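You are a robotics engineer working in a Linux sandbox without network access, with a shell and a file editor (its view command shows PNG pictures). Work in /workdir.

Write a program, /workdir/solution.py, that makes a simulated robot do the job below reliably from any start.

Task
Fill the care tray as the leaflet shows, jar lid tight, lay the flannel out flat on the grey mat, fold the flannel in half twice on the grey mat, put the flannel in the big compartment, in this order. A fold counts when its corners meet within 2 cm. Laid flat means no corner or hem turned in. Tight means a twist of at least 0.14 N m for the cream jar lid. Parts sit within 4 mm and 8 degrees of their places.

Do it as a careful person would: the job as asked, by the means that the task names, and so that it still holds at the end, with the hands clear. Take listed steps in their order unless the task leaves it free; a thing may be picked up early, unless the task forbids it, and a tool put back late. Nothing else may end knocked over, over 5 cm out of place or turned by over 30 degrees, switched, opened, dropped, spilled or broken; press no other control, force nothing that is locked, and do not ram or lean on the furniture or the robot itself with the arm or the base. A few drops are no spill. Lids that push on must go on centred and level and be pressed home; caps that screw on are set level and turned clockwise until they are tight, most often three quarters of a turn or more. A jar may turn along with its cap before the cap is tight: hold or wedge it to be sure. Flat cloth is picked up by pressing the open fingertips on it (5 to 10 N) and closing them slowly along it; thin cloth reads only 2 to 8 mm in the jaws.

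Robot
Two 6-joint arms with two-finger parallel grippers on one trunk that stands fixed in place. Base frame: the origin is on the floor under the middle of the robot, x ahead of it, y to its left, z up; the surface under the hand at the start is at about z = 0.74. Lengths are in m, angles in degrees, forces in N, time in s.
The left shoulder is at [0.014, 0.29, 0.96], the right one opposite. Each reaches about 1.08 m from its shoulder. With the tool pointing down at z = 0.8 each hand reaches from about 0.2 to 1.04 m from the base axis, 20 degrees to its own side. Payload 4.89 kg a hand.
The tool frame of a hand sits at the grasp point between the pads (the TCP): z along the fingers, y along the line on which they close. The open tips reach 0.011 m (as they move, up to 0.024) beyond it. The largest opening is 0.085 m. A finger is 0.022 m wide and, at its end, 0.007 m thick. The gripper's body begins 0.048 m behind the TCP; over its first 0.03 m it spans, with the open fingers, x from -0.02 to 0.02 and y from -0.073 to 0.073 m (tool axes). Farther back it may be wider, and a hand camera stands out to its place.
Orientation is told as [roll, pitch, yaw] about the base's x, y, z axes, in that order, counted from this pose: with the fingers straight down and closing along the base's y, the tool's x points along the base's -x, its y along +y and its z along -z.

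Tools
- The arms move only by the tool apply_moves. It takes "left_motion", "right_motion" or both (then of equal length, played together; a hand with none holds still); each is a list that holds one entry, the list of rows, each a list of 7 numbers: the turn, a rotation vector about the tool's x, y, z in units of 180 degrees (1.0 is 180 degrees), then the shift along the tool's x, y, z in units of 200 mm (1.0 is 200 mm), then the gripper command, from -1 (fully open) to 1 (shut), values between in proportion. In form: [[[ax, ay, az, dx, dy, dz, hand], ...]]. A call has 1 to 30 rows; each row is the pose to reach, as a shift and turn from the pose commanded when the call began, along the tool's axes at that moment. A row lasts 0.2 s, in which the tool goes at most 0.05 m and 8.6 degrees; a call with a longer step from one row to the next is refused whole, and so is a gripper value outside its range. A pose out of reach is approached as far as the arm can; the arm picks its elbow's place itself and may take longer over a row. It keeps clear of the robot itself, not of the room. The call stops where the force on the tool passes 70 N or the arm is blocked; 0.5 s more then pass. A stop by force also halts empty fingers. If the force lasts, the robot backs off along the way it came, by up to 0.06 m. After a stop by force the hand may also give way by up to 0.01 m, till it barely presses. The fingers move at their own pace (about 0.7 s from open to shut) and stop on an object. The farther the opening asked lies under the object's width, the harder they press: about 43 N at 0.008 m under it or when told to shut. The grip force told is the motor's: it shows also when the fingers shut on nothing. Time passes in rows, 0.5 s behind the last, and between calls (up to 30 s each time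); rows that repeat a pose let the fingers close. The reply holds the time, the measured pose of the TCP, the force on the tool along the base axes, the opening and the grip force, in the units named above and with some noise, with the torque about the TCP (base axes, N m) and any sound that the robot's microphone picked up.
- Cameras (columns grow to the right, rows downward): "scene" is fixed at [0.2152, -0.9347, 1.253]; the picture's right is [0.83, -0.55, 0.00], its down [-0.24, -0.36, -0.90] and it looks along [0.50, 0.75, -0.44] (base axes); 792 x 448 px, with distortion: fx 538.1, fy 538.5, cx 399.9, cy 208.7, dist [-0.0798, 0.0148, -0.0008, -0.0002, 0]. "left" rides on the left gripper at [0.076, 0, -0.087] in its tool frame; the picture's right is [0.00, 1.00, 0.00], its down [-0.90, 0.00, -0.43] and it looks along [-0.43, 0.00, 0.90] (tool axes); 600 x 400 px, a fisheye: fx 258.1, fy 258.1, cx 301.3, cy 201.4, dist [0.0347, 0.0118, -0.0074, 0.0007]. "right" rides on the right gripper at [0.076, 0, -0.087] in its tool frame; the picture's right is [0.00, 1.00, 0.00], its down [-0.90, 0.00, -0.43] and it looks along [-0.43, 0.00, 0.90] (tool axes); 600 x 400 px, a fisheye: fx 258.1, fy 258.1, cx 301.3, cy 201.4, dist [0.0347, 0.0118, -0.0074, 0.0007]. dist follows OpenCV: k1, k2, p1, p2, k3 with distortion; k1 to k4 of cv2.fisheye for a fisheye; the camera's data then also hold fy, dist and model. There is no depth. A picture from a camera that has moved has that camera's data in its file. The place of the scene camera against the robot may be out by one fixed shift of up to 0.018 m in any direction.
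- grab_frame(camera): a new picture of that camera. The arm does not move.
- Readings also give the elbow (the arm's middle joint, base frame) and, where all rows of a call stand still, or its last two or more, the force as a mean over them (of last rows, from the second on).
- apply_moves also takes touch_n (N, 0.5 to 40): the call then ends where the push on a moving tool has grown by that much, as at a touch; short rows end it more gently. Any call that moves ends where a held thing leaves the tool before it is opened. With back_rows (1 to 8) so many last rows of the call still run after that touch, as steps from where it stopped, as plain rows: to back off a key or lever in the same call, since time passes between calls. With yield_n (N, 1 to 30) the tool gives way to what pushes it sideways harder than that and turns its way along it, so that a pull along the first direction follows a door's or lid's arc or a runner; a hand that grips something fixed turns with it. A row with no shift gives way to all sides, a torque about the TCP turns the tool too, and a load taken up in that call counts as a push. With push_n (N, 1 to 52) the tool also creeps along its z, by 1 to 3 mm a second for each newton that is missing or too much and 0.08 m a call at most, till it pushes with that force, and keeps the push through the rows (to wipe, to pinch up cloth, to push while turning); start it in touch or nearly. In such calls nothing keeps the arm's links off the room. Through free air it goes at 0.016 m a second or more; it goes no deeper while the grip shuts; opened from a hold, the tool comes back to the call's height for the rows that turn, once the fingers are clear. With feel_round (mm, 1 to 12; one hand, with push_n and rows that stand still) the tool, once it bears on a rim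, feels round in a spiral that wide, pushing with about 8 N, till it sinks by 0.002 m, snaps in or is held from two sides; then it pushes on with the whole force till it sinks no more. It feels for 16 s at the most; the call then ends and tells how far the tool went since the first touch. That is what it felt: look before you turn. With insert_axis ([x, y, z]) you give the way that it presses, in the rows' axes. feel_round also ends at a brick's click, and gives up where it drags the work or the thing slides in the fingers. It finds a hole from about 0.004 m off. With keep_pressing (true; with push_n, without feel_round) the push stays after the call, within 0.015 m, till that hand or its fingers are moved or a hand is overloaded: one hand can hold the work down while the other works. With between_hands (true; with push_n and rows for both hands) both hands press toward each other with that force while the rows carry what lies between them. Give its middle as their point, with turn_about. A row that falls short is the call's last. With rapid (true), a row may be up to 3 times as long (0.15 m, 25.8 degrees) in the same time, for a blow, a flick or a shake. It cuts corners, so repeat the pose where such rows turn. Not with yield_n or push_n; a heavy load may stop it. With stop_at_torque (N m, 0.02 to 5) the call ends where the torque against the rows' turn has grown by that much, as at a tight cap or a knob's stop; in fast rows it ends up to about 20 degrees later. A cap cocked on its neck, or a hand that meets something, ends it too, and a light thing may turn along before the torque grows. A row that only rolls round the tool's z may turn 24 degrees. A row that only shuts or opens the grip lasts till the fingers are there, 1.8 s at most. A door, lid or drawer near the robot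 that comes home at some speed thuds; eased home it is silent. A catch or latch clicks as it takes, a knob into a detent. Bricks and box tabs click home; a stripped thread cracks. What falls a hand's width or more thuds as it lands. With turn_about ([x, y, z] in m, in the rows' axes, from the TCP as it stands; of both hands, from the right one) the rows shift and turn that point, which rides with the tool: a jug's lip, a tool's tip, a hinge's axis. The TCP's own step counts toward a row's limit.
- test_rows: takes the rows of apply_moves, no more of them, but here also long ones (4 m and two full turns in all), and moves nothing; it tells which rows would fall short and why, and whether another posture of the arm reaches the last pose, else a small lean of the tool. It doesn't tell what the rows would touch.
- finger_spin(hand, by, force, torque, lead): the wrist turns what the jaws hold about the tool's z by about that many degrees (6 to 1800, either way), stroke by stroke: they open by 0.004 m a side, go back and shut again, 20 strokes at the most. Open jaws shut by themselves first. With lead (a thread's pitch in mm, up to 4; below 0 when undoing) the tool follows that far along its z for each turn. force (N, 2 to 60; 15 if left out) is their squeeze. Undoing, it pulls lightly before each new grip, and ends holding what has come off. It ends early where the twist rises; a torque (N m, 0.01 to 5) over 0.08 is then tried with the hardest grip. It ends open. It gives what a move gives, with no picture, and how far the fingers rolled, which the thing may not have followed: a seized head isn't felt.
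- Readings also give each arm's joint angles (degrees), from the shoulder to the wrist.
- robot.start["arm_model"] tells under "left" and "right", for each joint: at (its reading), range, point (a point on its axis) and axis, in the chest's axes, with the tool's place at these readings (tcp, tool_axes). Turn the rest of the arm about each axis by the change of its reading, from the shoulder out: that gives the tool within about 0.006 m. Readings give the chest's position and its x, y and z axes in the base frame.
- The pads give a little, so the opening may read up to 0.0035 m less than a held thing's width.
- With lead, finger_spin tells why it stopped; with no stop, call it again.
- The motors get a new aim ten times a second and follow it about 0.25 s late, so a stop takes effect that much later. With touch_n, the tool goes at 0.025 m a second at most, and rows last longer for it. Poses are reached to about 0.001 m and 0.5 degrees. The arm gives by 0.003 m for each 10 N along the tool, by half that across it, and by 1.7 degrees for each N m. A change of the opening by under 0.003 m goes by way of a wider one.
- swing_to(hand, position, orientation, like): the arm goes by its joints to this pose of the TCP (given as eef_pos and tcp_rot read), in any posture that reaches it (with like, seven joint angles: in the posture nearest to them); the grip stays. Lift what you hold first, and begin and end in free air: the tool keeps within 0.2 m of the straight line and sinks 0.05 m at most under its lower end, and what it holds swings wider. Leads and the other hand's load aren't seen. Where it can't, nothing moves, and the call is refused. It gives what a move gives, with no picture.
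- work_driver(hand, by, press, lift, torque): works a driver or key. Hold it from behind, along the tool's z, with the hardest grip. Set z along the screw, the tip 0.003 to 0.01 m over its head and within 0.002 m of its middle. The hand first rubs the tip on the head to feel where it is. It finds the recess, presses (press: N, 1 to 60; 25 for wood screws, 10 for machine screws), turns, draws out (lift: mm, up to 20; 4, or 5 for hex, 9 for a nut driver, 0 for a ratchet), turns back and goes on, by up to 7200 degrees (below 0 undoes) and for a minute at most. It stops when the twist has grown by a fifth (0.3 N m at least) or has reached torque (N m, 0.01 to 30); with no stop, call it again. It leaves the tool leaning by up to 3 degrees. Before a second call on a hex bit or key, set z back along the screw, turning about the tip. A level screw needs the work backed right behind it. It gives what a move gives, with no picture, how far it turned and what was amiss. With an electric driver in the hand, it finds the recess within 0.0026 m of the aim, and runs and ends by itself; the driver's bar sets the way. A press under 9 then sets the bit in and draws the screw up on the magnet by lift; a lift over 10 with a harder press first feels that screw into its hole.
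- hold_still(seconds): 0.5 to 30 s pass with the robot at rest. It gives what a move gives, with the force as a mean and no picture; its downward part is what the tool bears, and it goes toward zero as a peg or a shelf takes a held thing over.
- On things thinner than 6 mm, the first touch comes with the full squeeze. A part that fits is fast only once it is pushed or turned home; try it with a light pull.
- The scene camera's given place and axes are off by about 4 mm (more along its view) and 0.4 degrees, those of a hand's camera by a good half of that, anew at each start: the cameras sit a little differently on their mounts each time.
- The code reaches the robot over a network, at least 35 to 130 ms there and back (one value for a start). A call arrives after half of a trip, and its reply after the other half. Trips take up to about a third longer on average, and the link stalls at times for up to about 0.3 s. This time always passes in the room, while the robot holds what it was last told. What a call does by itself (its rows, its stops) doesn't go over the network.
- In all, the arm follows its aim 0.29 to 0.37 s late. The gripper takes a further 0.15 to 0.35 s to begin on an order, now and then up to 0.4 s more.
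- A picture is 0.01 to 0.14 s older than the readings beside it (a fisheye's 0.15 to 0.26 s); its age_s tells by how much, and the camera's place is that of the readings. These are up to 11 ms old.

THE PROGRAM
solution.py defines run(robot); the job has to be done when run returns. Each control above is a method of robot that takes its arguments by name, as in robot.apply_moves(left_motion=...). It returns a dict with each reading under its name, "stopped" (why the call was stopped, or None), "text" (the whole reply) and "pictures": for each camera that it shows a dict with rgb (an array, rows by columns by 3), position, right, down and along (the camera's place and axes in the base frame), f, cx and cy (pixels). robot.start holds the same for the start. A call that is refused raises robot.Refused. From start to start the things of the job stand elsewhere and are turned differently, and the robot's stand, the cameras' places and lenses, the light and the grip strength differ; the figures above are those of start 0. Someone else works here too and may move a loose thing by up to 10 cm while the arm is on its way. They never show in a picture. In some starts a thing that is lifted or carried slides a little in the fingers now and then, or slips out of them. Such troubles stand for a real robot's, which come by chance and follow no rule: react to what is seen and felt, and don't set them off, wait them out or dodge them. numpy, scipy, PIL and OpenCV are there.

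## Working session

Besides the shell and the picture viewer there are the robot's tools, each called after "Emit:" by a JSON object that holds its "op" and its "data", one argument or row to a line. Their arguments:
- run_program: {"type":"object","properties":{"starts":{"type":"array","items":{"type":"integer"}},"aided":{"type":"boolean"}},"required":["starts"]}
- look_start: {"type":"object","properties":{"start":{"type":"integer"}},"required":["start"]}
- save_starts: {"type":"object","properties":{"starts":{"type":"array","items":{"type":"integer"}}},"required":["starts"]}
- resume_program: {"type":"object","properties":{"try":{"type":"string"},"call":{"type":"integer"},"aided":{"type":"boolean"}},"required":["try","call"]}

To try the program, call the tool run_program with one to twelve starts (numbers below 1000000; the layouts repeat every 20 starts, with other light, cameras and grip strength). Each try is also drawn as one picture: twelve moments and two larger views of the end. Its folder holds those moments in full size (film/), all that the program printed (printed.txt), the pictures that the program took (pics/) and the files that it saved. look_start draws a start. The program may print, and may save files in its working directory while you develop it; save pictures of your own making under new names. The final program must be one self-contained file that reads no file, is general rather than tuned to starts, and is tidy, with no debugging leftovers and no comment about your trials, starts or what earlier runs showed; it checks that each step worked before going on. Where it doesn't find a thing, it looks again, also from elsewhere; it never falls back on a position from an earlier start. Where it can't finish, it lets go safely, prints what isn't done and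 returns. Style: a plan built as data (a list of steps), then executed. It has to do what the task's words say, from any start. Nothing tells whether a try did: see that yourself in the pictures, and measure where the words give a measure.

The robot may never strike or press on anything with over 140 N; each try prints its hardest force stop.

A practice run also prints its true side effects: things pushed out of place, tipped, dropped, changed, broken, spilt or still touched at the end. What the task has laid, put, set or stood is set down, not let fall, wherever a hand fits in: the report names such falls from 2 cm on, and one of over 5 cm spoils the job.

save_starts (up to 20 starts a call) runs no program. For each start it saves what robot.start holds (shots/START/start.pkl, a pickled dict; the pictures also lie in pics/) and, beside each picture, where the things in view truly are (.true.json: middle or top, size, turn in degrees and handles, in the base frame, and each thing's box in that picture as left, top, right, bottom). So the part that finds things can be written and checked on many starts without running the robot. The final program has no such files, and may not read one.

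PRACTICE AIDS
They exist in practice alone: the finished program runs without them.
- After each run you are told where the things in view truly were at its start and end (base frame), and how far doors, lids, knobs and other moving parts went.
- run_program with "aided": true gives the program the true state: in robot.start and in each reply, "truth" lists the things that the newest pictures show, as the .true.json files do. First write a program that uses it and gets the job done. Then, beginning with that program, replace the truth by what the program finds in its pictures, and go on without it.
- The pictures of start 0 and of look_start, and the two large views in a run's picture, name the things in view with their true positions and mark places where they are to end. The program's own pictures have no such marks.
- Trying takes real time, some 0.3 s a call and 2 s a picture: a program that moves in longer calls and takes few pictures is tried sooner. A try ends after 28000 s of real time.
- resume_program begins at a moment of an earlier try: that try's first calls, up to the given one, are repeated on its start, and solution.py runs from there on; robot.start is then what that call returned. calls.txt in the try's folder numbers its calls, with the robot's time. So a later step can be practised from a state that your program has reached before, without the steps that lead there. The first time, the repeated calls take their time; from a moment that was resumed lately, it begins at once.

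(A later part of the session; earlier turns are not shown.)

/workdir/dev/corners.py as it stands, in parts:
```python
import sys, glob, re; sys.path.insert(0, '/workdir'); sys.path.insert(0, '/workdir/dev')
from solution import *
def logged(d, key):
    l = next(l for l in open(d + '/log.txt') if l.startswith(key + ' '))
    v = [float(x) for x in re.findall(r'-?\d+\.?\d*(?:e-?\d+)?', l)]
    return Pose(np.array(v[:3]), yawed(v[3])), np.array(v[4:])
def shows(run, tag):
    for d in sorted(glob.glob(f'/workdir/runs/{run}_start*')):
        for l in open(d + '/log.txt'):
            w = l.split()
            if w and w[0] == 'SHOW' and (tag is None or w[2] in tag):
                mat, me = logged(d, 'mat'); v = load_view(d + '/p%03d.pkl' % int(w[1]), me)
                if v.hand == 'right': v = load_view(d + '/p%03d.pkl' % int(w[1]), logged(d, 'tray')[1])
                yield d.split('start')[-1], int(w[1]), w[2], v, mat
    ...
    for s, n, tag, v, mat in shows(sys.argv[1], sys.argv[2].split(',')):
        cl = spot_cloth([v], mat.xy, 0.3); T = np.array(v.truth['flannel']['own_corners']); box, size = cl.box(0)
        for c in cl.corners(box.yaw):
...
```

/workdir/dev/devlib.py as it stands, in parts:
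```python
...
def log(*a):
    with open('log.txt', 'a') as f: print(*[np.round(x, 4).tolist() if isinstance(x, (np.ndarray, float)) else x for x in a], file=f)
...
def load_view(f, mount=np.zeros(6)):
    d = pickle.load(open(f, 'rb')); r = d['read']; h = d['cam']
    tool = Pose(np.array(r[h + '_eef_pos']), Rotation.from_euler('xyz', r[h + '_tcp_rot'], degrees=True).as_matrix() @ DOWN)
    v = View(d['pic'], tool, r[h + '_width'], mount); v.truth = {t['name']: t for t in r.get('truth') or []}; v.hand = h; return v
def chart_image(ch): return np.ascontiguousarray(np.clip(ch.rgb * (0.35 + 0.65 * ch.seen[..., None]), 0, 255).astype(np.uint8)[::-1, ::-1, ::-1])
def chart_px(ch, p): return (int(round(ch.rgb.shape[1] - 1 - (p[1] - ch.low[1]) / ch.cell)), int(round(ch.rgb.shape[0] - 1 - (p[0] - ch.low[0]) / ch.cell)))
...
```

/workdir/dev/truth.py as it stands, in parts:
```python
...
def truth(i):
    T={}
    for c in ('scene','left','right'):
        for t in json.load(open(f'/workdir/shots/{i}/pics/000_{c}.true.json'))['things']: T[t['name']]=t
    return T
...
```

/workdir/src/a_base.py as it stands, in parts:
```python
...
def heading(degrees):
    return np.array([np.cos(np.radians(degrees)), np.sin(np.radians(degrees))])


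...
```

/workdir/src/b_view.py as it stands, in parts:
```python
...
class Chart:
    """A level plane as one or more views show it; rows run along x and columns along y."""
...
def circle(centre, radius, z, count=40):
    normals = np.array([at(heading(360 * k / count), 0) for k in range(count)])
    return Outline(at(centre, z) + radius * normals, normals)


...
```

```bash
cd /workdir && cat src/a_base.py src/b_view.py src/c_job.py
```

```text
"""Fill the shoe care tray as its leaflet shows, then flatten, fold and stow the flannel."""
from collections import namedtuple
from dataclasses import dataclass, field

import cv2
import numpy as np
from scipy.optimize import least_squares
from scipy.spatial.transform import Rotation

TABLE = 0.74
HANDS = ("left", "right")
SIDE = {"left": 1.0, "right": -1.0}
UP = np.array([0.0, 0.0, 1.0])


class Trouble(Exception):
    """Something did not go as intended."""


class Blocked(Trouble):
    """A hand did not get to where it was sent."""


# ---------------------------------------------------------------- geometry

def unit(v):
    return np.asarray(v, float) / max(np.linalg.norm(v), 1e-9)


def across(v):
    """The plane vector v, turned left by a right angle."""
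    return np.array([-v[1], v[0]])


def heading(degrees):
    return np.array([np.cos(np.radians(degrees)), np.sin(np.radians(degrees))])


def bearing(v):
    return float(np.degrees(np.arctan2(v[1], v[0])))


def wrap(degrees, period=360.0):
    return (degrees + period / 2) % period - period / 2


def at(xy, z):
    return np.array([xy[0], xy[1], z], float)


def turned(rotvec):
    return Rotation.from_rotvec(rotvec).as_matrix()


def yawed(degrees):
    return turned(UP * np.radians(degrees))


def angle_between(a, b):
    return float(np.degrees(Rotation.from_matrix(a.T @ b).magnitude()))


class Pose(namedtuple("Pose", "p R")):
    """A place and three axes."""

    def __matmul__(self, other):
        return Pose(self.p + self.R @ other.p, self.R @ other.R)

    def inverse(self):
        return Pose(-self.R.T @ self.p, self.R.T)

    def carry(self, points):
        return np.asarray(points, float) @ self.R.T + self.p

    def shifted(self, by):
        return Pose(self.p + by, self.R)

    def nudged(self, six):
        """Shifted by six[:3] and turned by six[3:], both in its own axes."""
        return self @ Pose(np.asarray(six[:3], float), turned(six[3:]))

    def toward(self, other, share):
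        """Part of the way to the other pose; the yaw never passes 180 degrees, where the wrist ends."""
        spin = other.yaw - self.yaw
        tilt = Rotation.from_matrix(self.R.T @ yawed(-spin) @ other.R).as_rotvec()
        return Pose(self.p + share * (other.p - self.p), yawed(share * spin) @ self.R @ turned(share * tilt))

    def turn_to(self, other):
        """How many degrees of turning that way takes."""
        return 4 * max(angle_between(self.toward(other, k / 4).R, self.toward(other, (k + 1) / 4).R) for k in range(4))

    @property
    def xy(self):
        return self.p[:2]

    @property
    def yaw(self):
        """The turn about the vertical, read off the y axis so that it also suits a tool."""
        return wrap(bearing(self.R[:2, 1]) - 90)


# ---------------------------------------------------------------- the arms

DOWN = np.diag([-1.0, 1.0, -1.0])
OPEN, SHUT = 0.085, 0.0
TIP = 0.023                 # from the grasp point to the tips of nearly shut fingers
ARM_FOLDED, ARM_STRETCHED = 0.165, 0.810
WRIST_LINK, WRIST_OFFSET, WRIST_HEIGHT = 0.1, 0.134, 0.242


def upright(xy, z, yaw=0.0):
    """The tool pose with the fingers straight down."""
    return Pose(at(xy, z), yawed(yaw) @ DOWN)


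class Arms:
    """Moves the hands through poses given in the base frame and keeps the newest readings."""

    def __init__(self, robot):
        self.robot = robot
        self.readings = dict(robot.start)
        self.opening = {hand: OPEN for hand in HANDS}
        chest = np.array(robot.start["chest position"])
        self.shoulder = {hand: chest + robot.start["arm_model"][hand]["point"][0] for hand in HANDS}

    def call(self, control, **arguments):
        try:
            reply = getattr(self.robot, control)(**arguments)
        except self.robot.Refused as refusal:
            raise Blocked(f"{control} was refused: {refusal}") from refusal
        self.readings.update(reply)
        return reply

    def pose(self, hand):
        turn = Rotation.from_euler("xyz", self.readings[hand + "_tcp_rot"], degrees=True)
        return Pose(np.array(self.readings[hand + "_eef_pos"], float), turn.as_matrix() @ DOWN)

    def width(self, hand):
        return self.readings[hand + "_width"]

    def force(self, hand):
        return np.array(self.readings[hand + "_force"], float)

    def stretch(self, hand, pose):
        """The distance from shoulder to wrist for a pose with the fingers more or less down."""
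        wrist = pose.p - WRIST_HEIGHT * pose.R[:, 2] - self.shoulder[hand]
        out = np.sqrt(max(wrist[:2] @ wrist[:2] - WRIST_OFFSET ** 2, 0.0))
        lean = pose.R[:2, 2] @ unit(wrist[:2])
        return np.hypot(out - WRIST_LINK * np.sqrt(1 - lean ** 2), wrist[2] - WRIST_LINK * lean)

    def reaches(self, hand, pose):
        return ARM_FOLDED <= self.stretch(hand, pose) <= ARM_STRETCHED

    def leaning(self, hand, pose):
        """The pose, with the fingers leant outward or inward as far as it takes to reach it."""
        axis = at(across(unit(pose.xy - self.shoulder[hand][:2])), 0) * np.sign(0.5 - self.stretch(hand, pose))
        for degrees in range(0, 46):
            leant = Pose(pose.p, turned(axis * np.radians(degrees)) @ pose.R)
            if self.reaches(hand, leant):
                break
        return leant

    def rows(self, hand, origin, poses):
        """(pose, opening) pairs as the rows of a call that begins at origin."""
        rows = []
        for pose, opening in poses:
            step = origin.inverse() @ pose
            turn = Rotation.from_matrix(step.R).as_rotvec() / np.pi
            rows.append([*map(float, turn), *map(float, step.p / 0.2), float(1 - 2 * opening / OPEN)])
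        return {hand + "_motion": [rows]}

    def track(self, paths, step):
        """Paths of equal length, cut into rows. An entry is a pose or a new opening."""
        now = {hand: (self.pose(hand), self.opening[hand]) for hand in paths}
        track = {hand: [] for hand in paths}
        for entries in zip(*paths.values()):
            goal = {hand: (entry, now[hand][1]) if isinstance(entry, Pose) else (now[hand][0], entry)
                    for hand, entry in zip(paths, entries)}
            count = 1 + int(max(max(np.linalg.norm(goal[hand][0].p - now[hand][0].p) / step,
                                    now[hand][0].turn_to(goal[hand][0]) / 8.0) for hand in paths))
            for hand in paths:
                track[hand] += [(now[hand][0].toward(goal[hand][0], (k + 1) / count), goal[hand][1])
                                for k in range(count)]
            now = goal
        return track

    def move(self, step=0.045, **paths):
        """Free motion of one hand or both; raises Blocked unless they arrive."""
        track = self.track(paths, step)
        for first in range(0, len(next(iter(track.values()))), 30):
            part = {hand: poses[first:first + 30] for hand, poses in track.items()}
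            reply = self.play(part)
            for hand, poses in part.items():
                now, goal = self.pose(hand), poses[-1][0]
                if reply["stopped"] or np.linalg.norm(now.p - goal.p) > 0.012 or angle_between(now.R, goal.R) > 4:
                    raise Blocked(reply["stopped"] or f"the {hand} hand fell short")

    def play(self, track, **options):
        for hand, poses in track.items():
            options.update(self.rows(hand, self.pose(hand), poses))
            self.opening[hand] = poses[-1][1]
        return self.call("apply_moves", **options)

    def go(self, hand, *path, step=0.045):
        self.move(step, **{hand: path})

    def settle(self, hand, pose):
        """Goes to a pose and takes out what error is left."""
        for _ in range(3):
            self.go(hand, pose)
            now = self.pose(hand)
            if np.linalg.norm(now.p - pose.p) < 0.0005 and angle_between(now.R, pose.R) < 0.4:
                break

    def feel(self, hand, *path, step=0.004, **options):
        """One call that may end at a touch; tells why it stopped, if it did."""
        track = self.track({hand: path}, step)
        return self.play({hand: track[hand][:30]}, **options)["stopped"]

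    def passable(self, hand, *path):
        """Whether the arm can follow the path without meeting a limit or the robot itself."""
        poses = self.track({hand: path}, 0.15)[hand]
        poses = poses[::-1][::1 + len(poses) // 30][::-1]
        return "short" not in self.call("test_rows", **self.rows(hand, self.pose(hand), poses))["text"]


# ---------------------------------------------------------------- pictures

TABLE_COLOUR = np.array([112.0, 138.0, 116.0], np.float32)


def balanced(rgb):
    """A picture's colours as they would be in plain light, judged by the green table top."""
    rgb = rgb.astype(np.float32)
    r, g, b = np.moveaxis(rgb, -1, 0)
    green = (g > 1.1 * r) & (g > 1.04 * b) & (g > 60)
    return rgb * (TABLE_COLOUR / np.median(rgb[green], axis=0)) if green.sum() > 500 else rgb


class View:
    """A picture of a hand's fisheye camera, with the place from which it was taken."""

    def __init__(self, picture, tool, opening, mount_error=np.zeros(6)):
        self.rgb = balanced(picture["rgb"])
        self.lens = picture["f"], picture["fy"], picture["cx"], picture["cy"], np.array(picture["dist"])
        axes = Rotation.from_matrix(np.column_stack([picture[k] for k in ("right", "down", "along")]))
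        self.told = Pose(np.array(picture["position"], float), axes.as_matrix())
        self.camera = self.told.nudged(mount_error)
        self.tool, self.opening = tool, opening

    def project(self, points, camera=None):
        fx, fy, cx, cy, k = self.lens
        x, y, z = np.moveaxis((camera or self.camera).inverse().carry(points), -1, 0)
        radius = np.hypot(x, y) + 1e-12
        angle = np.arctan2(radius, z)
        scale = angle * np.polyval([*k[::-1], 1.0], angle ** 2) / radius
        return np.stack([cx + fx * x * scale, cy + fy * y * scale], -1)

    def shows(self, points):
        """Which points lie inside the picture and are not hidden by the gripper."""
        u, v = np.moveaxis(self.project(points), -1, 0)
        height, width = self.rgb.shape[:2]
        seen = (u > 2) & (u < width - 3) & (v > 2) & (v < height - 3)
        seen &= np.hypot(u - width / 2, v - height / 2) < 0.49 * width
        eye = self.tool.inverse().carry(self.camera.p)
        ray = self.tool.inverse().carry(points) - eye
        for x in (0.014, 0.007, 0.0, -0.007, -0.014):
            share = (x - eye[0]) / np.minimum(ray[..., 0], -1e-6)
            y, z = np.abs(eye[1] + share * ray[..., 1]), eye[2] + share * ray[..., 2]
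            tips = 0.028 - 0.012 * (self.opening / OPEN) ** 2
            finger = (y > self.opening / 2 - 0.003) & (y < self.opening / 2 + 0.014 + 1.2 * (tips - z)) & (z < tips)
            seen &= ~((share < 1) & (finger | (z < -0.028)))
        return seen

    def sample(self, pixels):
        pixels = pixels.astype(np.float32)
        return cv2.remap(self.rgb, pixels[..., 0], pixels[..., 1], cv2.INTER_LINEAR, borderMode=cv2.BORDER_REPLICATE)


class Chart:
    """A level plane as one or more views show it; rows run along x and columns along y."""

    def __init__(self, views, low, high, z, cell):
        self.low, self.cell = np.array(low, float), cell
        x, y = (np.arange(a, b, cell) for a, b in zip(low, high))
        points = np.stack(np.broadcast_arrays(x[:, None], y[None, :], z), -1)
        self.xy = points[..., :2]
        self.rgb = np.zeros(points.shape, np.float32)
        nearest = np.full(points.shape[:2], np.inf)
        for view in views:
            distance = np.where(view.shows(points), np.linalg.norm(self.xy - view.camera.xy, axis=-1), np.inf)
            better = distance < nearest
            self.rgb[better] = view.sample(view.project(points))[better]
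            nearest = np.minimum(nearest, distance)
        self.seen = np.isfinite(nearest)

    def place(self, contour):
        """OpenCV's (column, row) points as (x, y)."""
        return self.low + np.asarray(contour, float).reshape(-1, 2)[:, ::-1] * self.cell


def shades(rgb):
    """Brightness against the table's, and the logarithms of red and of blue against green."""
    r, g, b = np.moveaxis(rgb + 6.0, -1, 0)
    return (r + g + b) / (TABLE_COLOUR.sum() + 18), np.log(r / g), np.log(b / g)


def is_table(rgb):
    light, red, blue = shades(rgb)
    return (red < -0.13) & (blue < -0.07) & (light > 0.4)


def stencil(boxes, yaw, cell, discs):
    """A turned correlation kernel; a box is (x, y, half x, half y, weight), and later ones cover earlier ones."""
    radius = int(max(np.hypot(abs(x) + a, abs(y) + b) for x, y, a, b, _ in boxes) / cell) + 1
    grid = np.moveaxis(np.mgrid[-radius:radius + 1, -radius:radius + 1], 0, -1) * cell @ yawed(yaw)[:2, :2]
    kernel = np.zeros(grid.shape[:2], np.float32)
    for x, y, a, b, weight in boxes:
        kernel[np.linalg.norm((grid - (x, y)) / (a, b), 2 if discs else np.inf, axis=-1) <= 1] = weight
    return kernel / kernel.clip(0).sum()


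def best_match(chart, layers, yaws, discs=False):
    """Where and how turned the (mask, boxes) layers fit best: score, place, yaw."""
    best = (-np.inf, None, None)
    for yaw in yaws:
        score = sum(cv2.filter2D((mask * chart.seen).astype(np.float32), -1, stencil(boxes, yaw, chart.cell, discs),
                                 borderType=cv2.BORDER_CONSTANT) for mask, boxes in layers)
        peak = np.unravel_index(score.argmax(), score.shape)
        if score[peak] > best[0]:
            best = (float(score[peak]), chart.xy[peak], yaw)
    return best


# ---------------------------------------------------------------- fitting outlines to edges

Outline = namedtuple("Outline", "points normals")


def circle(centre, radius, z, count=40):
    normals = np.array([at(heading(360 * k / count), 0) for k in range(count)])
    return Outline(at(centre, z) + radius * normals, normals)


def rectangle(centre, size, z, spacing=0.004, corner=0.003):
    points, normals = [], []
    for normal in np.array([[1.0, 0], [0, 1], [-1, 0], [0, -1]]):
        depth, half = np.abs(normal) @ size / 2, np.abs(across(normal)) @ size / 2 - corner
        for along in np.linspace(-half, half, int(2 * half / spacing) + 2):
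            points.append(at(centre + depth * normal + along * across(normal), z))
            normals.append(at(normal, 0))
    return Outline(np.array(points), np.array(normals))


def joined(*outlines):
    return Outline(*(np.concatenate(arrays) for arrays in zip(*outlines)))


def find_edges(view, pose, outline, span, contrast):
    """Searches across each point of the outline: which points have an edge, its pixel and its direction."""
    points, normals = pose.carry(outline.points), outline.normals @ pose.R.T
    middle = view.project(points)
    outward = (view.project(points + 0.001 * normals) - middle) / 0.001
    along = view.project(points + 0.001 * np.cross(pose.R[:, 2], normals)) - middle
    direction = along[:, ::-1] * (1, -1) / np.linalg.norm(along, axis=1, keepdims=True)
    scale = (outward * direction).sum(1, keepdims=True)
    direction, scale = direction * np.sign(scale), np.abs(scale)
    reach = max(span * np.median(scale), 2.0)
    steps = np.arange(-reach - 2, reach + 2.01, 0.5)
    profile = view.sample(middle[:, None] + steps[None, :, None] * direction[:, None])
    profile = cv2.GaussianBlur(profile, (5, 1), 1.2)
    strength = contrast(profile[:, 4:], profile[:, :-4])
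    peak = (strength * (1 - 0.3 * (steps[2:-2] / reach) ** 2))[:, 1:-1].argmax(1) + 1
    a, b, c = (strength[np.arange(len(peak)), peak + k] for k in (-1, 0, 1))
    offset = steps[2:-2][peak] + 0.25 * np.clip((a - c) / np.minimum(a - 2 * b + c, -1e-6), -2, 2)
    shown = view.shows(points + span * normals) & view.shows(points - span * normals)
    found = shown & (b > 4) & (b >= a) & (b >= c)
    return shown, found, middle + offset[:, None] * direction, direction


def leaves_background(outside, inside):
    def unlike(colours):
        return 60 * np.tanh(np.linalg.norm(colours - outside[:, -1:], axis=-1) / 60)

    return unlike(inside) - unlike(outside)


def brighter_outside(outside, inside):
    return (outside - inside).mean(-1)


def greener_outside(outside, inside):
    return (outside - inside) @ np.array([-1.0, 1.5, -0.5], np.float32)


Fit = namedtuple("Fit", "pose support mount_error")


def fit_outline(views, pose, outline, contrast, slack, spans, calibrate=False):
    """Moves the outline onto the edges in the views.

    slack holds how far each of the six shifts and turns is expected to go, 0 for not at all. With
    calibrate, the camera's error on its mount is solved for as well. support is the share of the
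    outline's visible points that end on an edge.
    """
    slack = np.concatenate([slack, np.repeat([0.004, 0.008], 3) * calibrate])
    free = slack > 0
    state = np.zeros(12)

    def misfit(values, edges):
        state[free] = values * slack[free]
        points = pose.nudged(state[:6]).carry(outline.points)
        gaps = [((view.project(points[found], view.told.nudged(state[6:]) if calibrate else None)
                  - pixels[found]) * directions[found]).sum(1)
                for view, (_, found, pixels, directions) in zip(views, edges)]
        return np.concatenate([*gaps, 0.3 * values])

    values = np.zeros(free.sum())
    for span in spans:
        edges = [find_edges(view, pose.nudged(state[:6]), outline, span, contrast) for view in views]
        values = least_squares(misfit, values, args=(edges,), loss="cauchy", f_scale=max(0.5, 200 * span)).x
        gaps = misfit(values, edges)[:-len(values)]
        if calibrate:
            for view in views:
                view.camera = view.told.nudged(state[6:])
    shown = sum(edge[0].sum() for edge in edges)
    return Fit(pose.nudged(state[:6]), (np.abs(gaps) < 1.2).sum() / max(shown, 20), state[6:])


# ---------------------------------------------------------------- the job's state

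MAT_SIZE, MAT_TOP = np.array([0.33, 0.35]), TABLE + 0.002
TRAY_SIZE = np.array([0.192, 0.336])
CAMERA_OUT, CAMERA_BACK = 0.076, 0.087


@dataclass
class Job:
    """The arms, and what has been learnt about the bench so far."""
    arms: Arms
    mount_error: dict = field(default_factory=lambda: {hand: np.zeros(6) for hand in HANDS})
    mat: Pose = None
    tray: Pose = None
    survey: list = field(default_factory=list)
    places: dict = field(default_factory=dict)
    seated: list = field(default_factory=list)
    cloth: object = None

    def view(self, hand):
        picture = self.arms.call("grab_frame", camera=hand)["pictures"][hand]
        return View(picture, self.arms.pose(hand), self.arms.opening[hand], self.mount_error[hand])

    def viewpoint(self, hand, xy, height, yaw=0.0):
        """A tool pose whose camera is that high over the table and has the place in its clear field."""
        xy = xy + heading(yaw) * (CAMERA_OUT - 0.13 * height)
        return self.arms.leaning(hand, upright(xy, TABLE + height - CAMERA_BACK, yaw))

    def look(self, hand, xy, height, yaw=0.0):
        now = self.arms.pose(hand)
        lifted = self.arms.leaning(hand, Pose(at(now.xy, max(now.p[2], 0.87)), now.R))
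        self.arms.go(hand, lifted, self.viewpoint(hand, xy, height, yaw), OPEN)
        return self.view(hand)

    def room_beside_tray(self, xy):
        local = (xy - self.tray.xy) @ yawed(self.tray.yaw)[:2, :2]
        return np.linalg.norm(np.maximum(np.abs(local) - TRAY_SIZE / 2, 0), axis=-1)

    def rest_pose(self, hand):
        y = 0.1 if self.mat is None else self.mat.p[1]
        return upright((0.48, y + SIDE[hand] * 0.48), 1.02)

    def park(self, *hands):
        """Lifts the hands and takes them to their own sides, out of each other's way."""
        paths = {}
        for hand in hands:
            now = self.arms.pose(hand)
            lifted = self.arms.leaning(hand, upright(now.xy, max(now.p[2], 0.93), now.yaw))
            paths[hand] = [lifted, self.rest_pose(hand)]
        if any(np.linalg.norm(self.arms.pose(hand).p - path[-1].p) > 0.03 for hand, path in paths.items()):
            self.arms.move(**paths)


# ---------------------------------------------------------------- the mat

def spot_mat(views):
    chart = Chart(views, (0.3, -0.35), (1.1, 0.55), MAT_TOP, 0.005)
    light, red, blue = shades(chart.rgb)
    grey = (np.abs(red + 0.04) < 0.07) & (np.abs(blue + 0.05) < 0.08) & (light > 0.5) & (light < 1.15)
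    a, b = MAT_SIZE / 2
    layers = [(grey, [(0, 0, a + 0.03, b + 0.03, -1.0), (0, 0, a, b, 1.0)]),
              (-1.0 * is_table(chart.rgb), [(0, 0, a, b, 1.0)])]
    score, xy, yaw = best_match(chart, layers, range(-15, 16, 3))
    return Pose(at(xy, MAT_TOP), yawed(yaw)) if score > 0.3 else None


def find_mat(job):
    """Finds the mat with the left camera, and with it that camera's error on its mount."""
    job.park("right")
    views = []
    for xy in ((0.68, 0.12), (0.75, 0.0), (0.6, 0.25)):
        views.append(job.look("left", np.array(xy), 0.42))
        mat = spot_mat(views)
        if mat is not None:
            break
    else:
        raise Trouble("the grey mat is not to be seen")
    job.mat = mat
    job.park("right")
    for offset, height, yaw in (((0, 0.06), 0.32, 70), ((-0.06, 0.03), 0.27, 0), ((0, -0.03), 0.32, -70)):
        views.append(job.look("left", mat.xy + offset, height, yaw))
    fit = fit_outline(views, mat, rectangle(np.zeros(2), MAT_SIZE, 0, 0.008), greener_outside,
                      (0.02, 0.02, 0, 0, 0, 0.05), (0.015, 0.008, 0.004, 0.003), calibrate=True)
    if fit.support < 0.35:
        raise Trouble("the edges of the grey mat are unclear")
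    job.mat, job.mount_error["left"] = fit.pose, fit.mount_error
```

```bash
cd /workdir && python3 dev/flatview.py iron,FLAT 5 053 91,93 && cp view/a.png view/b.png; python3 dev/fold2.py fold2,stowed 6 053; grep -h "flat?" runs/053_start91/log.txt runs/053_start93/log.txt
```

```text
flat? 1.0332 [0.2629, 0.2633] [0.0103, 0.0009, 0.0027, 0.0008] short [0.0059, 0.0] sides [0.2639, 0.2607, 0.2623, 0.2654]
flat? 1.0445 [0.2636, 0.2649] [0.0108, 0.0012, 0.0009, 0.0018] short [0.0, 0.0033] sides [0.2638, 0.264, 0.2634, 0.2655]
flat? 1.0358 [0.2629, 0.2631] [0.012, 0.0005, 0.0007, 0.001] short [0.0, 0.0075] sides [0.2644, 0.2621, 0.2624, 0.2649]
flat? 1.0438 [0.2642, 0.2641] [0.0106, 0.0008, 0.0026, 0.0024] short [0.0006, 0.0] sides [0.2643, 0.2633, 0.264, 0.2648]
flat? 1.0397 [0.2646, 0.263] [0.0117, 0.0028, 0.0007, 0.001] short [0.0, 0.0008] sides [0.2661, 0.264, 0.2631, 0.2623]
flat? 1.0408 [0.2634, 0.2645] [0.0076, 0.0026, 0.0017, 0.0017] short [0.0001, 0.0] sides [0.2654, 0.2644, 0.2607, 0.2646]
flat? 1.0358 [0.262, 0.264] [0.0091, 0.0019, 0.0002, 0.0012] short [0.0, 0.0036] sides [0.2622, 0.2639, 0.2621, 0.264]
flat? 1.0353 [0.2614, 0.2646] [0.0105, 0.0035, 0.0015, 0.0011] short [0.0, 0.0072] sides [0.265, 0.2654, 0.2591, 0.2634]
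flat? 1.04 [0.2632, 0.2643] [0.0097, 0.001, 0.0015, 0.0017] short [0.0009, 0.0] sides [0.2653, 0.2635, 0.2615, 0.2653]
flat? 1.0281 [0.264, 0.2618] [0.0025, 0.0045, 0.0012, 0.0091] short [0.0, 0.0108] sides [0.2618, 0.262, 0.265, 0.2627]
flat? 1.0442 [0.2633, 0.2654] [0.0012, 0.0028, 0.0036, 0.0096] short [0.0047, 0.0] sides [0.2629, 0.2644, 0.2634, 0.2668]
flat? 1.0502 [0.2653, 0.2653] [0.0004, 0.0016, 0.0002, 0.0108] short [0.0015, 0.0] sides [0.2642, 0.2647, 0.2665, 0.266]
flat? 1.0466 [0.2644, 0.2651] [0.0008, 0.0012, 0.0008, 0.0096] short [0.0067, 0.0] sides [0.2641, 0.2645, 0.2646, 0.2662]
flat? 1.0453 [0.2653, 0.264] [0.0018, 0.0039, 0.0009, 0.0114] short [0.0, 0.0008] sides [0.2652, 0.2642, 0.2654, 0.2637]
flat? 1.0543 [0.2658, 0.2659] [0.0027, 0.0012, 0.0032, 0.0111] short [0.0012, 0.0] sides [0.2655, 0.2667, 0.2658, 0.265]
flat? 1.0482 [0.265, 0.2652] [0.0015, 0.0009, 0.0024, 0.0099] short [0.004, 0.0] sides [0.2653, 0.266, 0.2642, 0.2642]
flat? 1.0459 [0.2637, 0.2651] [0.0022, 0.0018, 0.0036, 0.0106] short [0.0079, 0.0] sides [0.2638, 0.2654, 0.2644, 0.2647]
```

View /workdir/view/b.png

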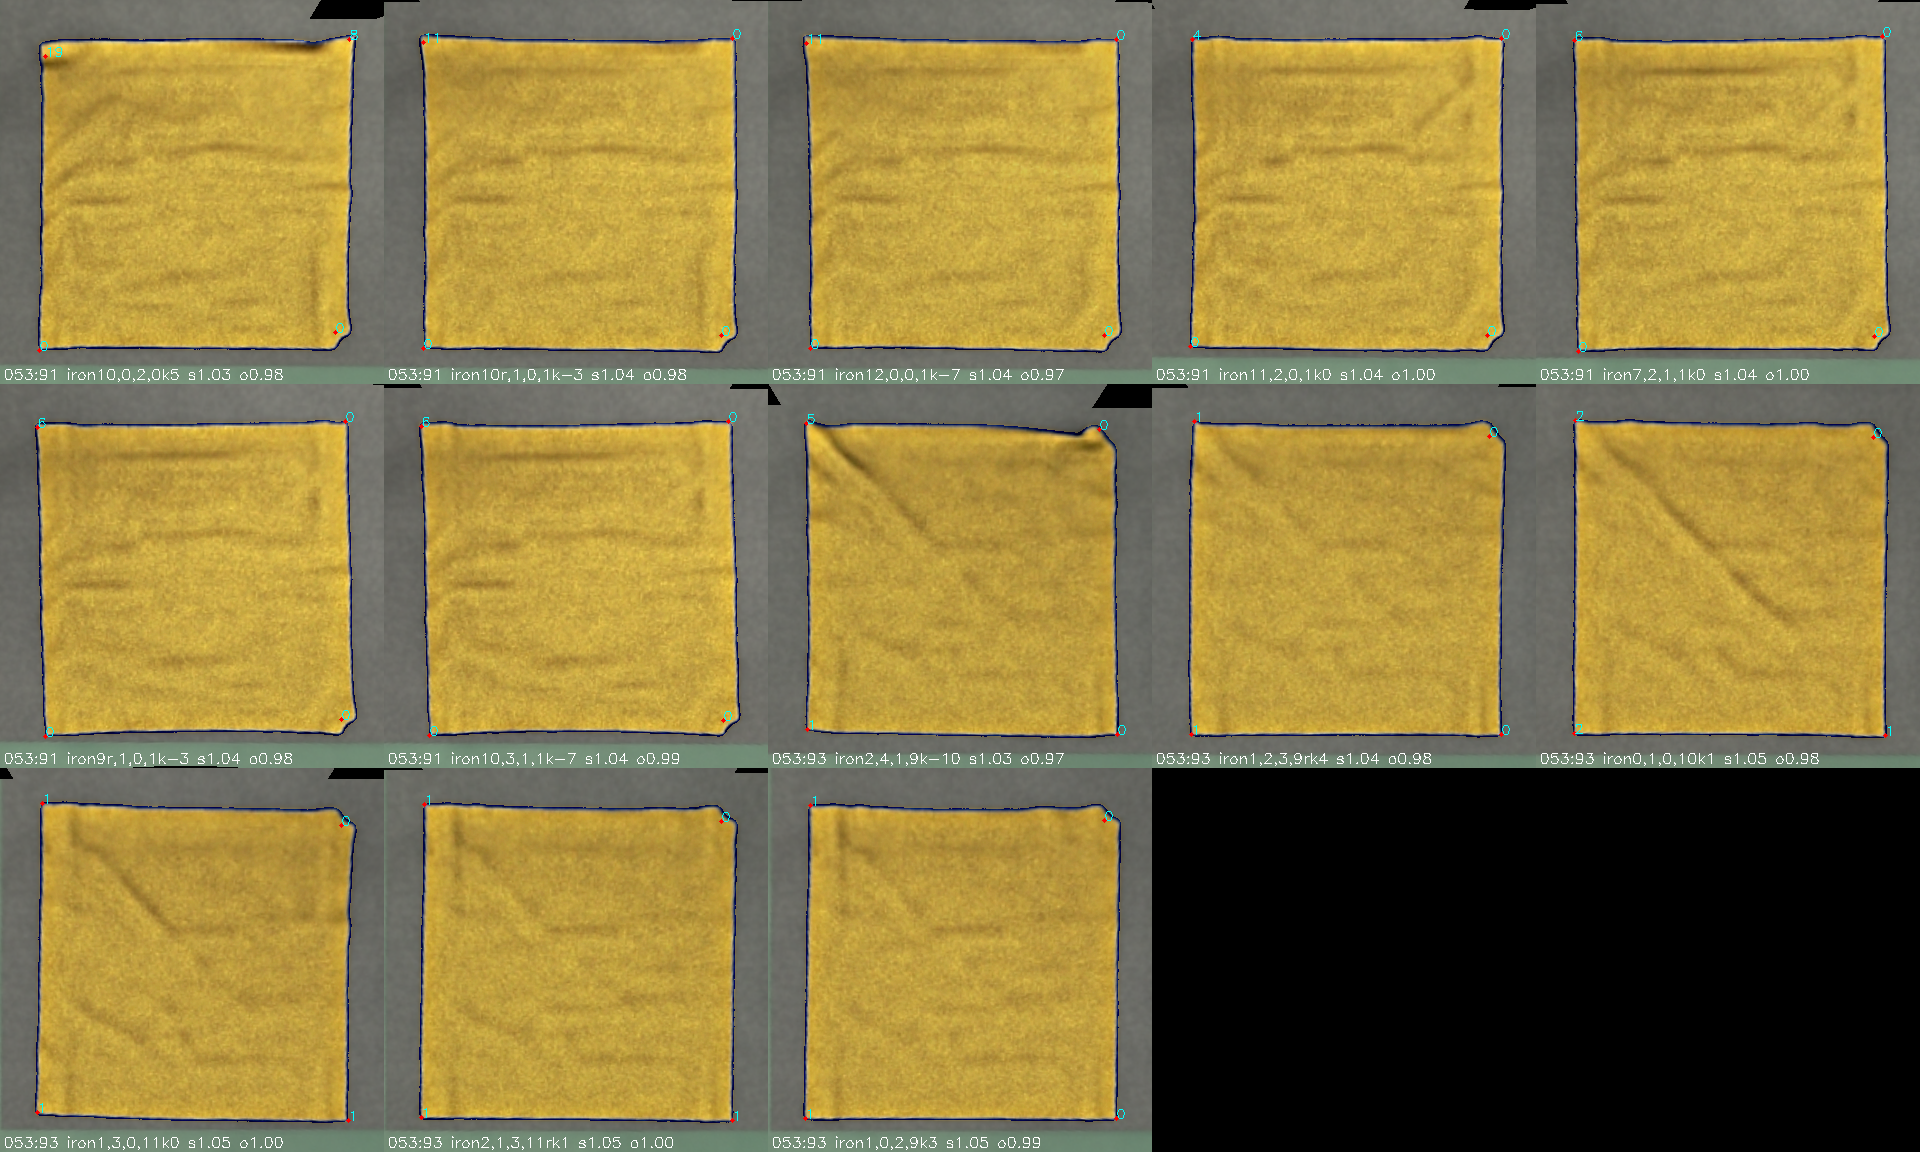

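View /workdir/view/a.png

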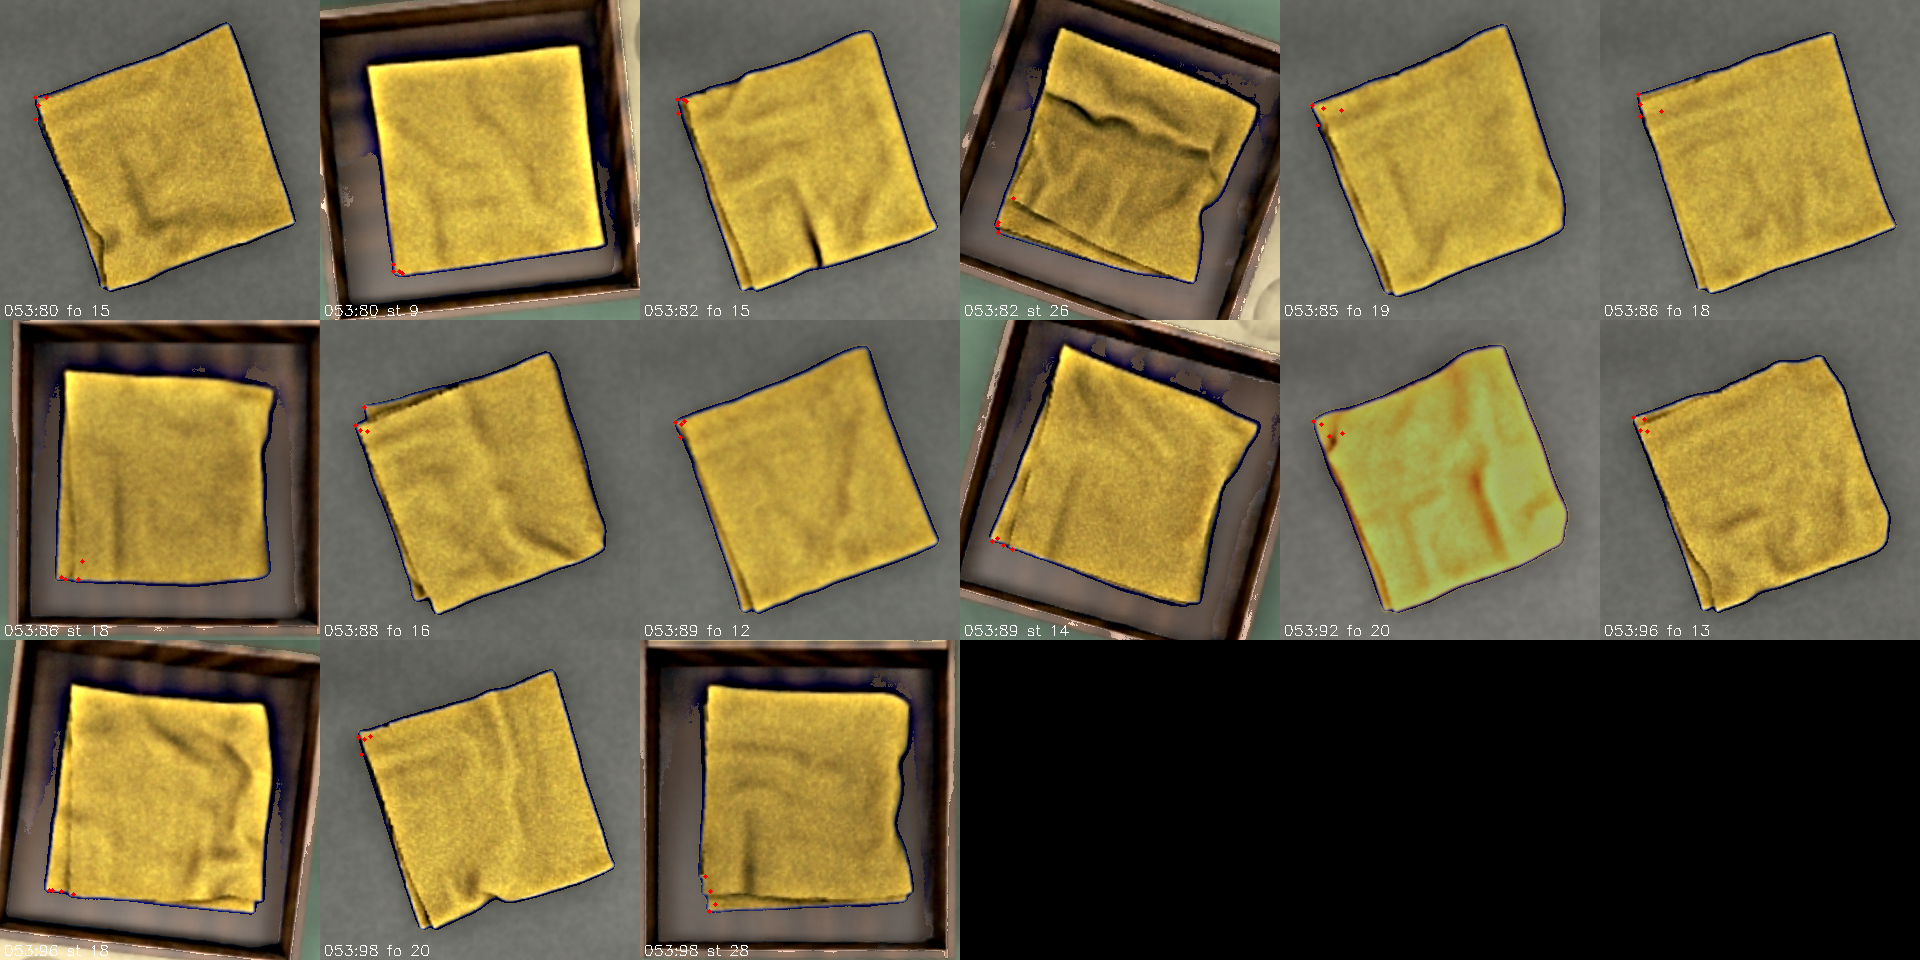

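```bash
cd /workdir && cat dev/corners.py | head -30; cat > dev/cornerseq.py <<'EOF'
import sys, os; sys.path.insert(0,'/workdir/dev')
from corners import *
# usage: cornerseq.py RUN s:k ...   (k = own corner index, or p<idx> of last flat picture)
rows=[]; S=170; NC=11
for it in sys.argv[2:]:
    s,k=it.split(':'); d=f'/workdir/runs/{sys.argv[1]}_start{s}'; tiles=[]; V=[]
    for l in open(d+'/log.txt'):
        w=l.split()
        if w and w[0]=='SHOW' and w[1]!='0':
            f=d+'/p%03d.pkl'%int(w[1]); v=load_view(f,logged(d,'mat')[1])
            if v.hand=='right': v=load_view(f,logged(d,'tray')[1])
            V.append((w[2],v))
    v=[v for t,v in V if t.startswith('iron')][0]; T=np.array(v.truth['flannel']['own_corners'])
    k=int(np.argmax(T[:,:2]@heading((-135,135,45,-45)[int(k)])))
    for t,v in V[:NC]:
        T=np.array(v.truth['flannel']['own_corners'])[k]; m=T[:2]; R=0.035
        ch=Chart([v],m-R,m+R+0.002,T[2],2*R/S); im=chart_image(ch)[:S,:S].copy()
        g=im.astype(np.float32); y=(g[...,2]>g[...,0]*1.5).astype(np.float32)[...,None]; b=cv2.GaussianBlur(g*y,(0,0),20)/(cv2.GaussianBlur(y,(0,0),20)[...,None]+1e-3)
        g=np.clip(np.where(y>0,(g-b)*2+b*0.9,g),0,255).astype(np.uint8)
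        cv2.circle(g,chart_px(ch,T),2,(0,0,255),-1); cv2.putText(g,'%s k%d %s z%d'%(s,k,t[:6],1e3*(T[2]-.743)),(2,S-5),0,0.45,(255,255,255),1); tiles.append(g)
    while len(tiles)<NC: tiles.append(tiles[0]*0)
    rows.append(np.hstack(tiles))
cv2.imwrite('/workdir/view/a.png',np.vstack(rows))
EOF
python3 dev/cornerseq.py 053 85:3 86:3 89:3 93:3 91:0 88:1 92:0
```

```text
import sys, glob, re; sys.path.insert(0, '/workdir'); sys.path.insert(0, '/workdir/dev')
from solution import *
def logged(d, key):
    l = next(l for l in open(d + '/log.txt') if l.startswith(key + ' '))
    v = [float(x) for x in re.findall(r'-?\d+\.?\d*(?:e-?\d+)?', l)]
    return Pose(np.array(v[:3]), yawed(v[3])), np.array(v[4:])
def shows(run, tag):
    for d in sorted(glob.glob(f'/workdir/runs/{run}_start*')):
        for l in open(d + '/log.txt'):
            w = l.split()
            if w and w[0] == 'SHOW' and (tag is None or w[2] in tag):
                mat, me = logged(d, 'mat'); v = load_view(d + '/p%03d.pkl' % int(w[1]), me)
                if v.hand == 'right': v = load_view(d + '/p%03d.pkl' % int(w[1]), logged(d, 'tray')[1])
                yield d.split('start')[-1], int(w[1]), w[2], v, mat
if __name__ == '__main__':
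    tiles = []
    for s, n, tag, v, mat in shows(sys.argv[1], sys.argv[2].split(',')):
        cl = spot_cloth([v], mat.xy, 0.3); T = np.array(v.truth['flannel']['own_corners']); box, size = cl.box(0)
        for c in cl.corners(box.yaw):
            t = T[np.linalg.norm(T[:, :2] - c, axis=1).argmin()]; m = c + 0.022 * unit(cl.middle - c)
            ch = Chart([v], m - 0.04, m + 0.04, MAT_TOP + 0.003, 0.0005); im = chart_image(ch)[:160, :160].copy(); cv2.circle(im, chart_px(ch, t), 2, (0, 0, 255), -1)
            cv2.putText(im, '%s:%d z%d' % (s, n, (t[2] - 0.743) * 1e3), (2, 12), 0, 0.45, (255, 255, 255), 1); tiles.append(im)
    while len(tiles) % 12: tiles.append(tiles[0] * 0)
    cv2.imwrite('/workdir/view/a.png', np.vstack([np.hstack(tiles[k:k + 12]) for k in range(0, len(tiles), 12)]))
```

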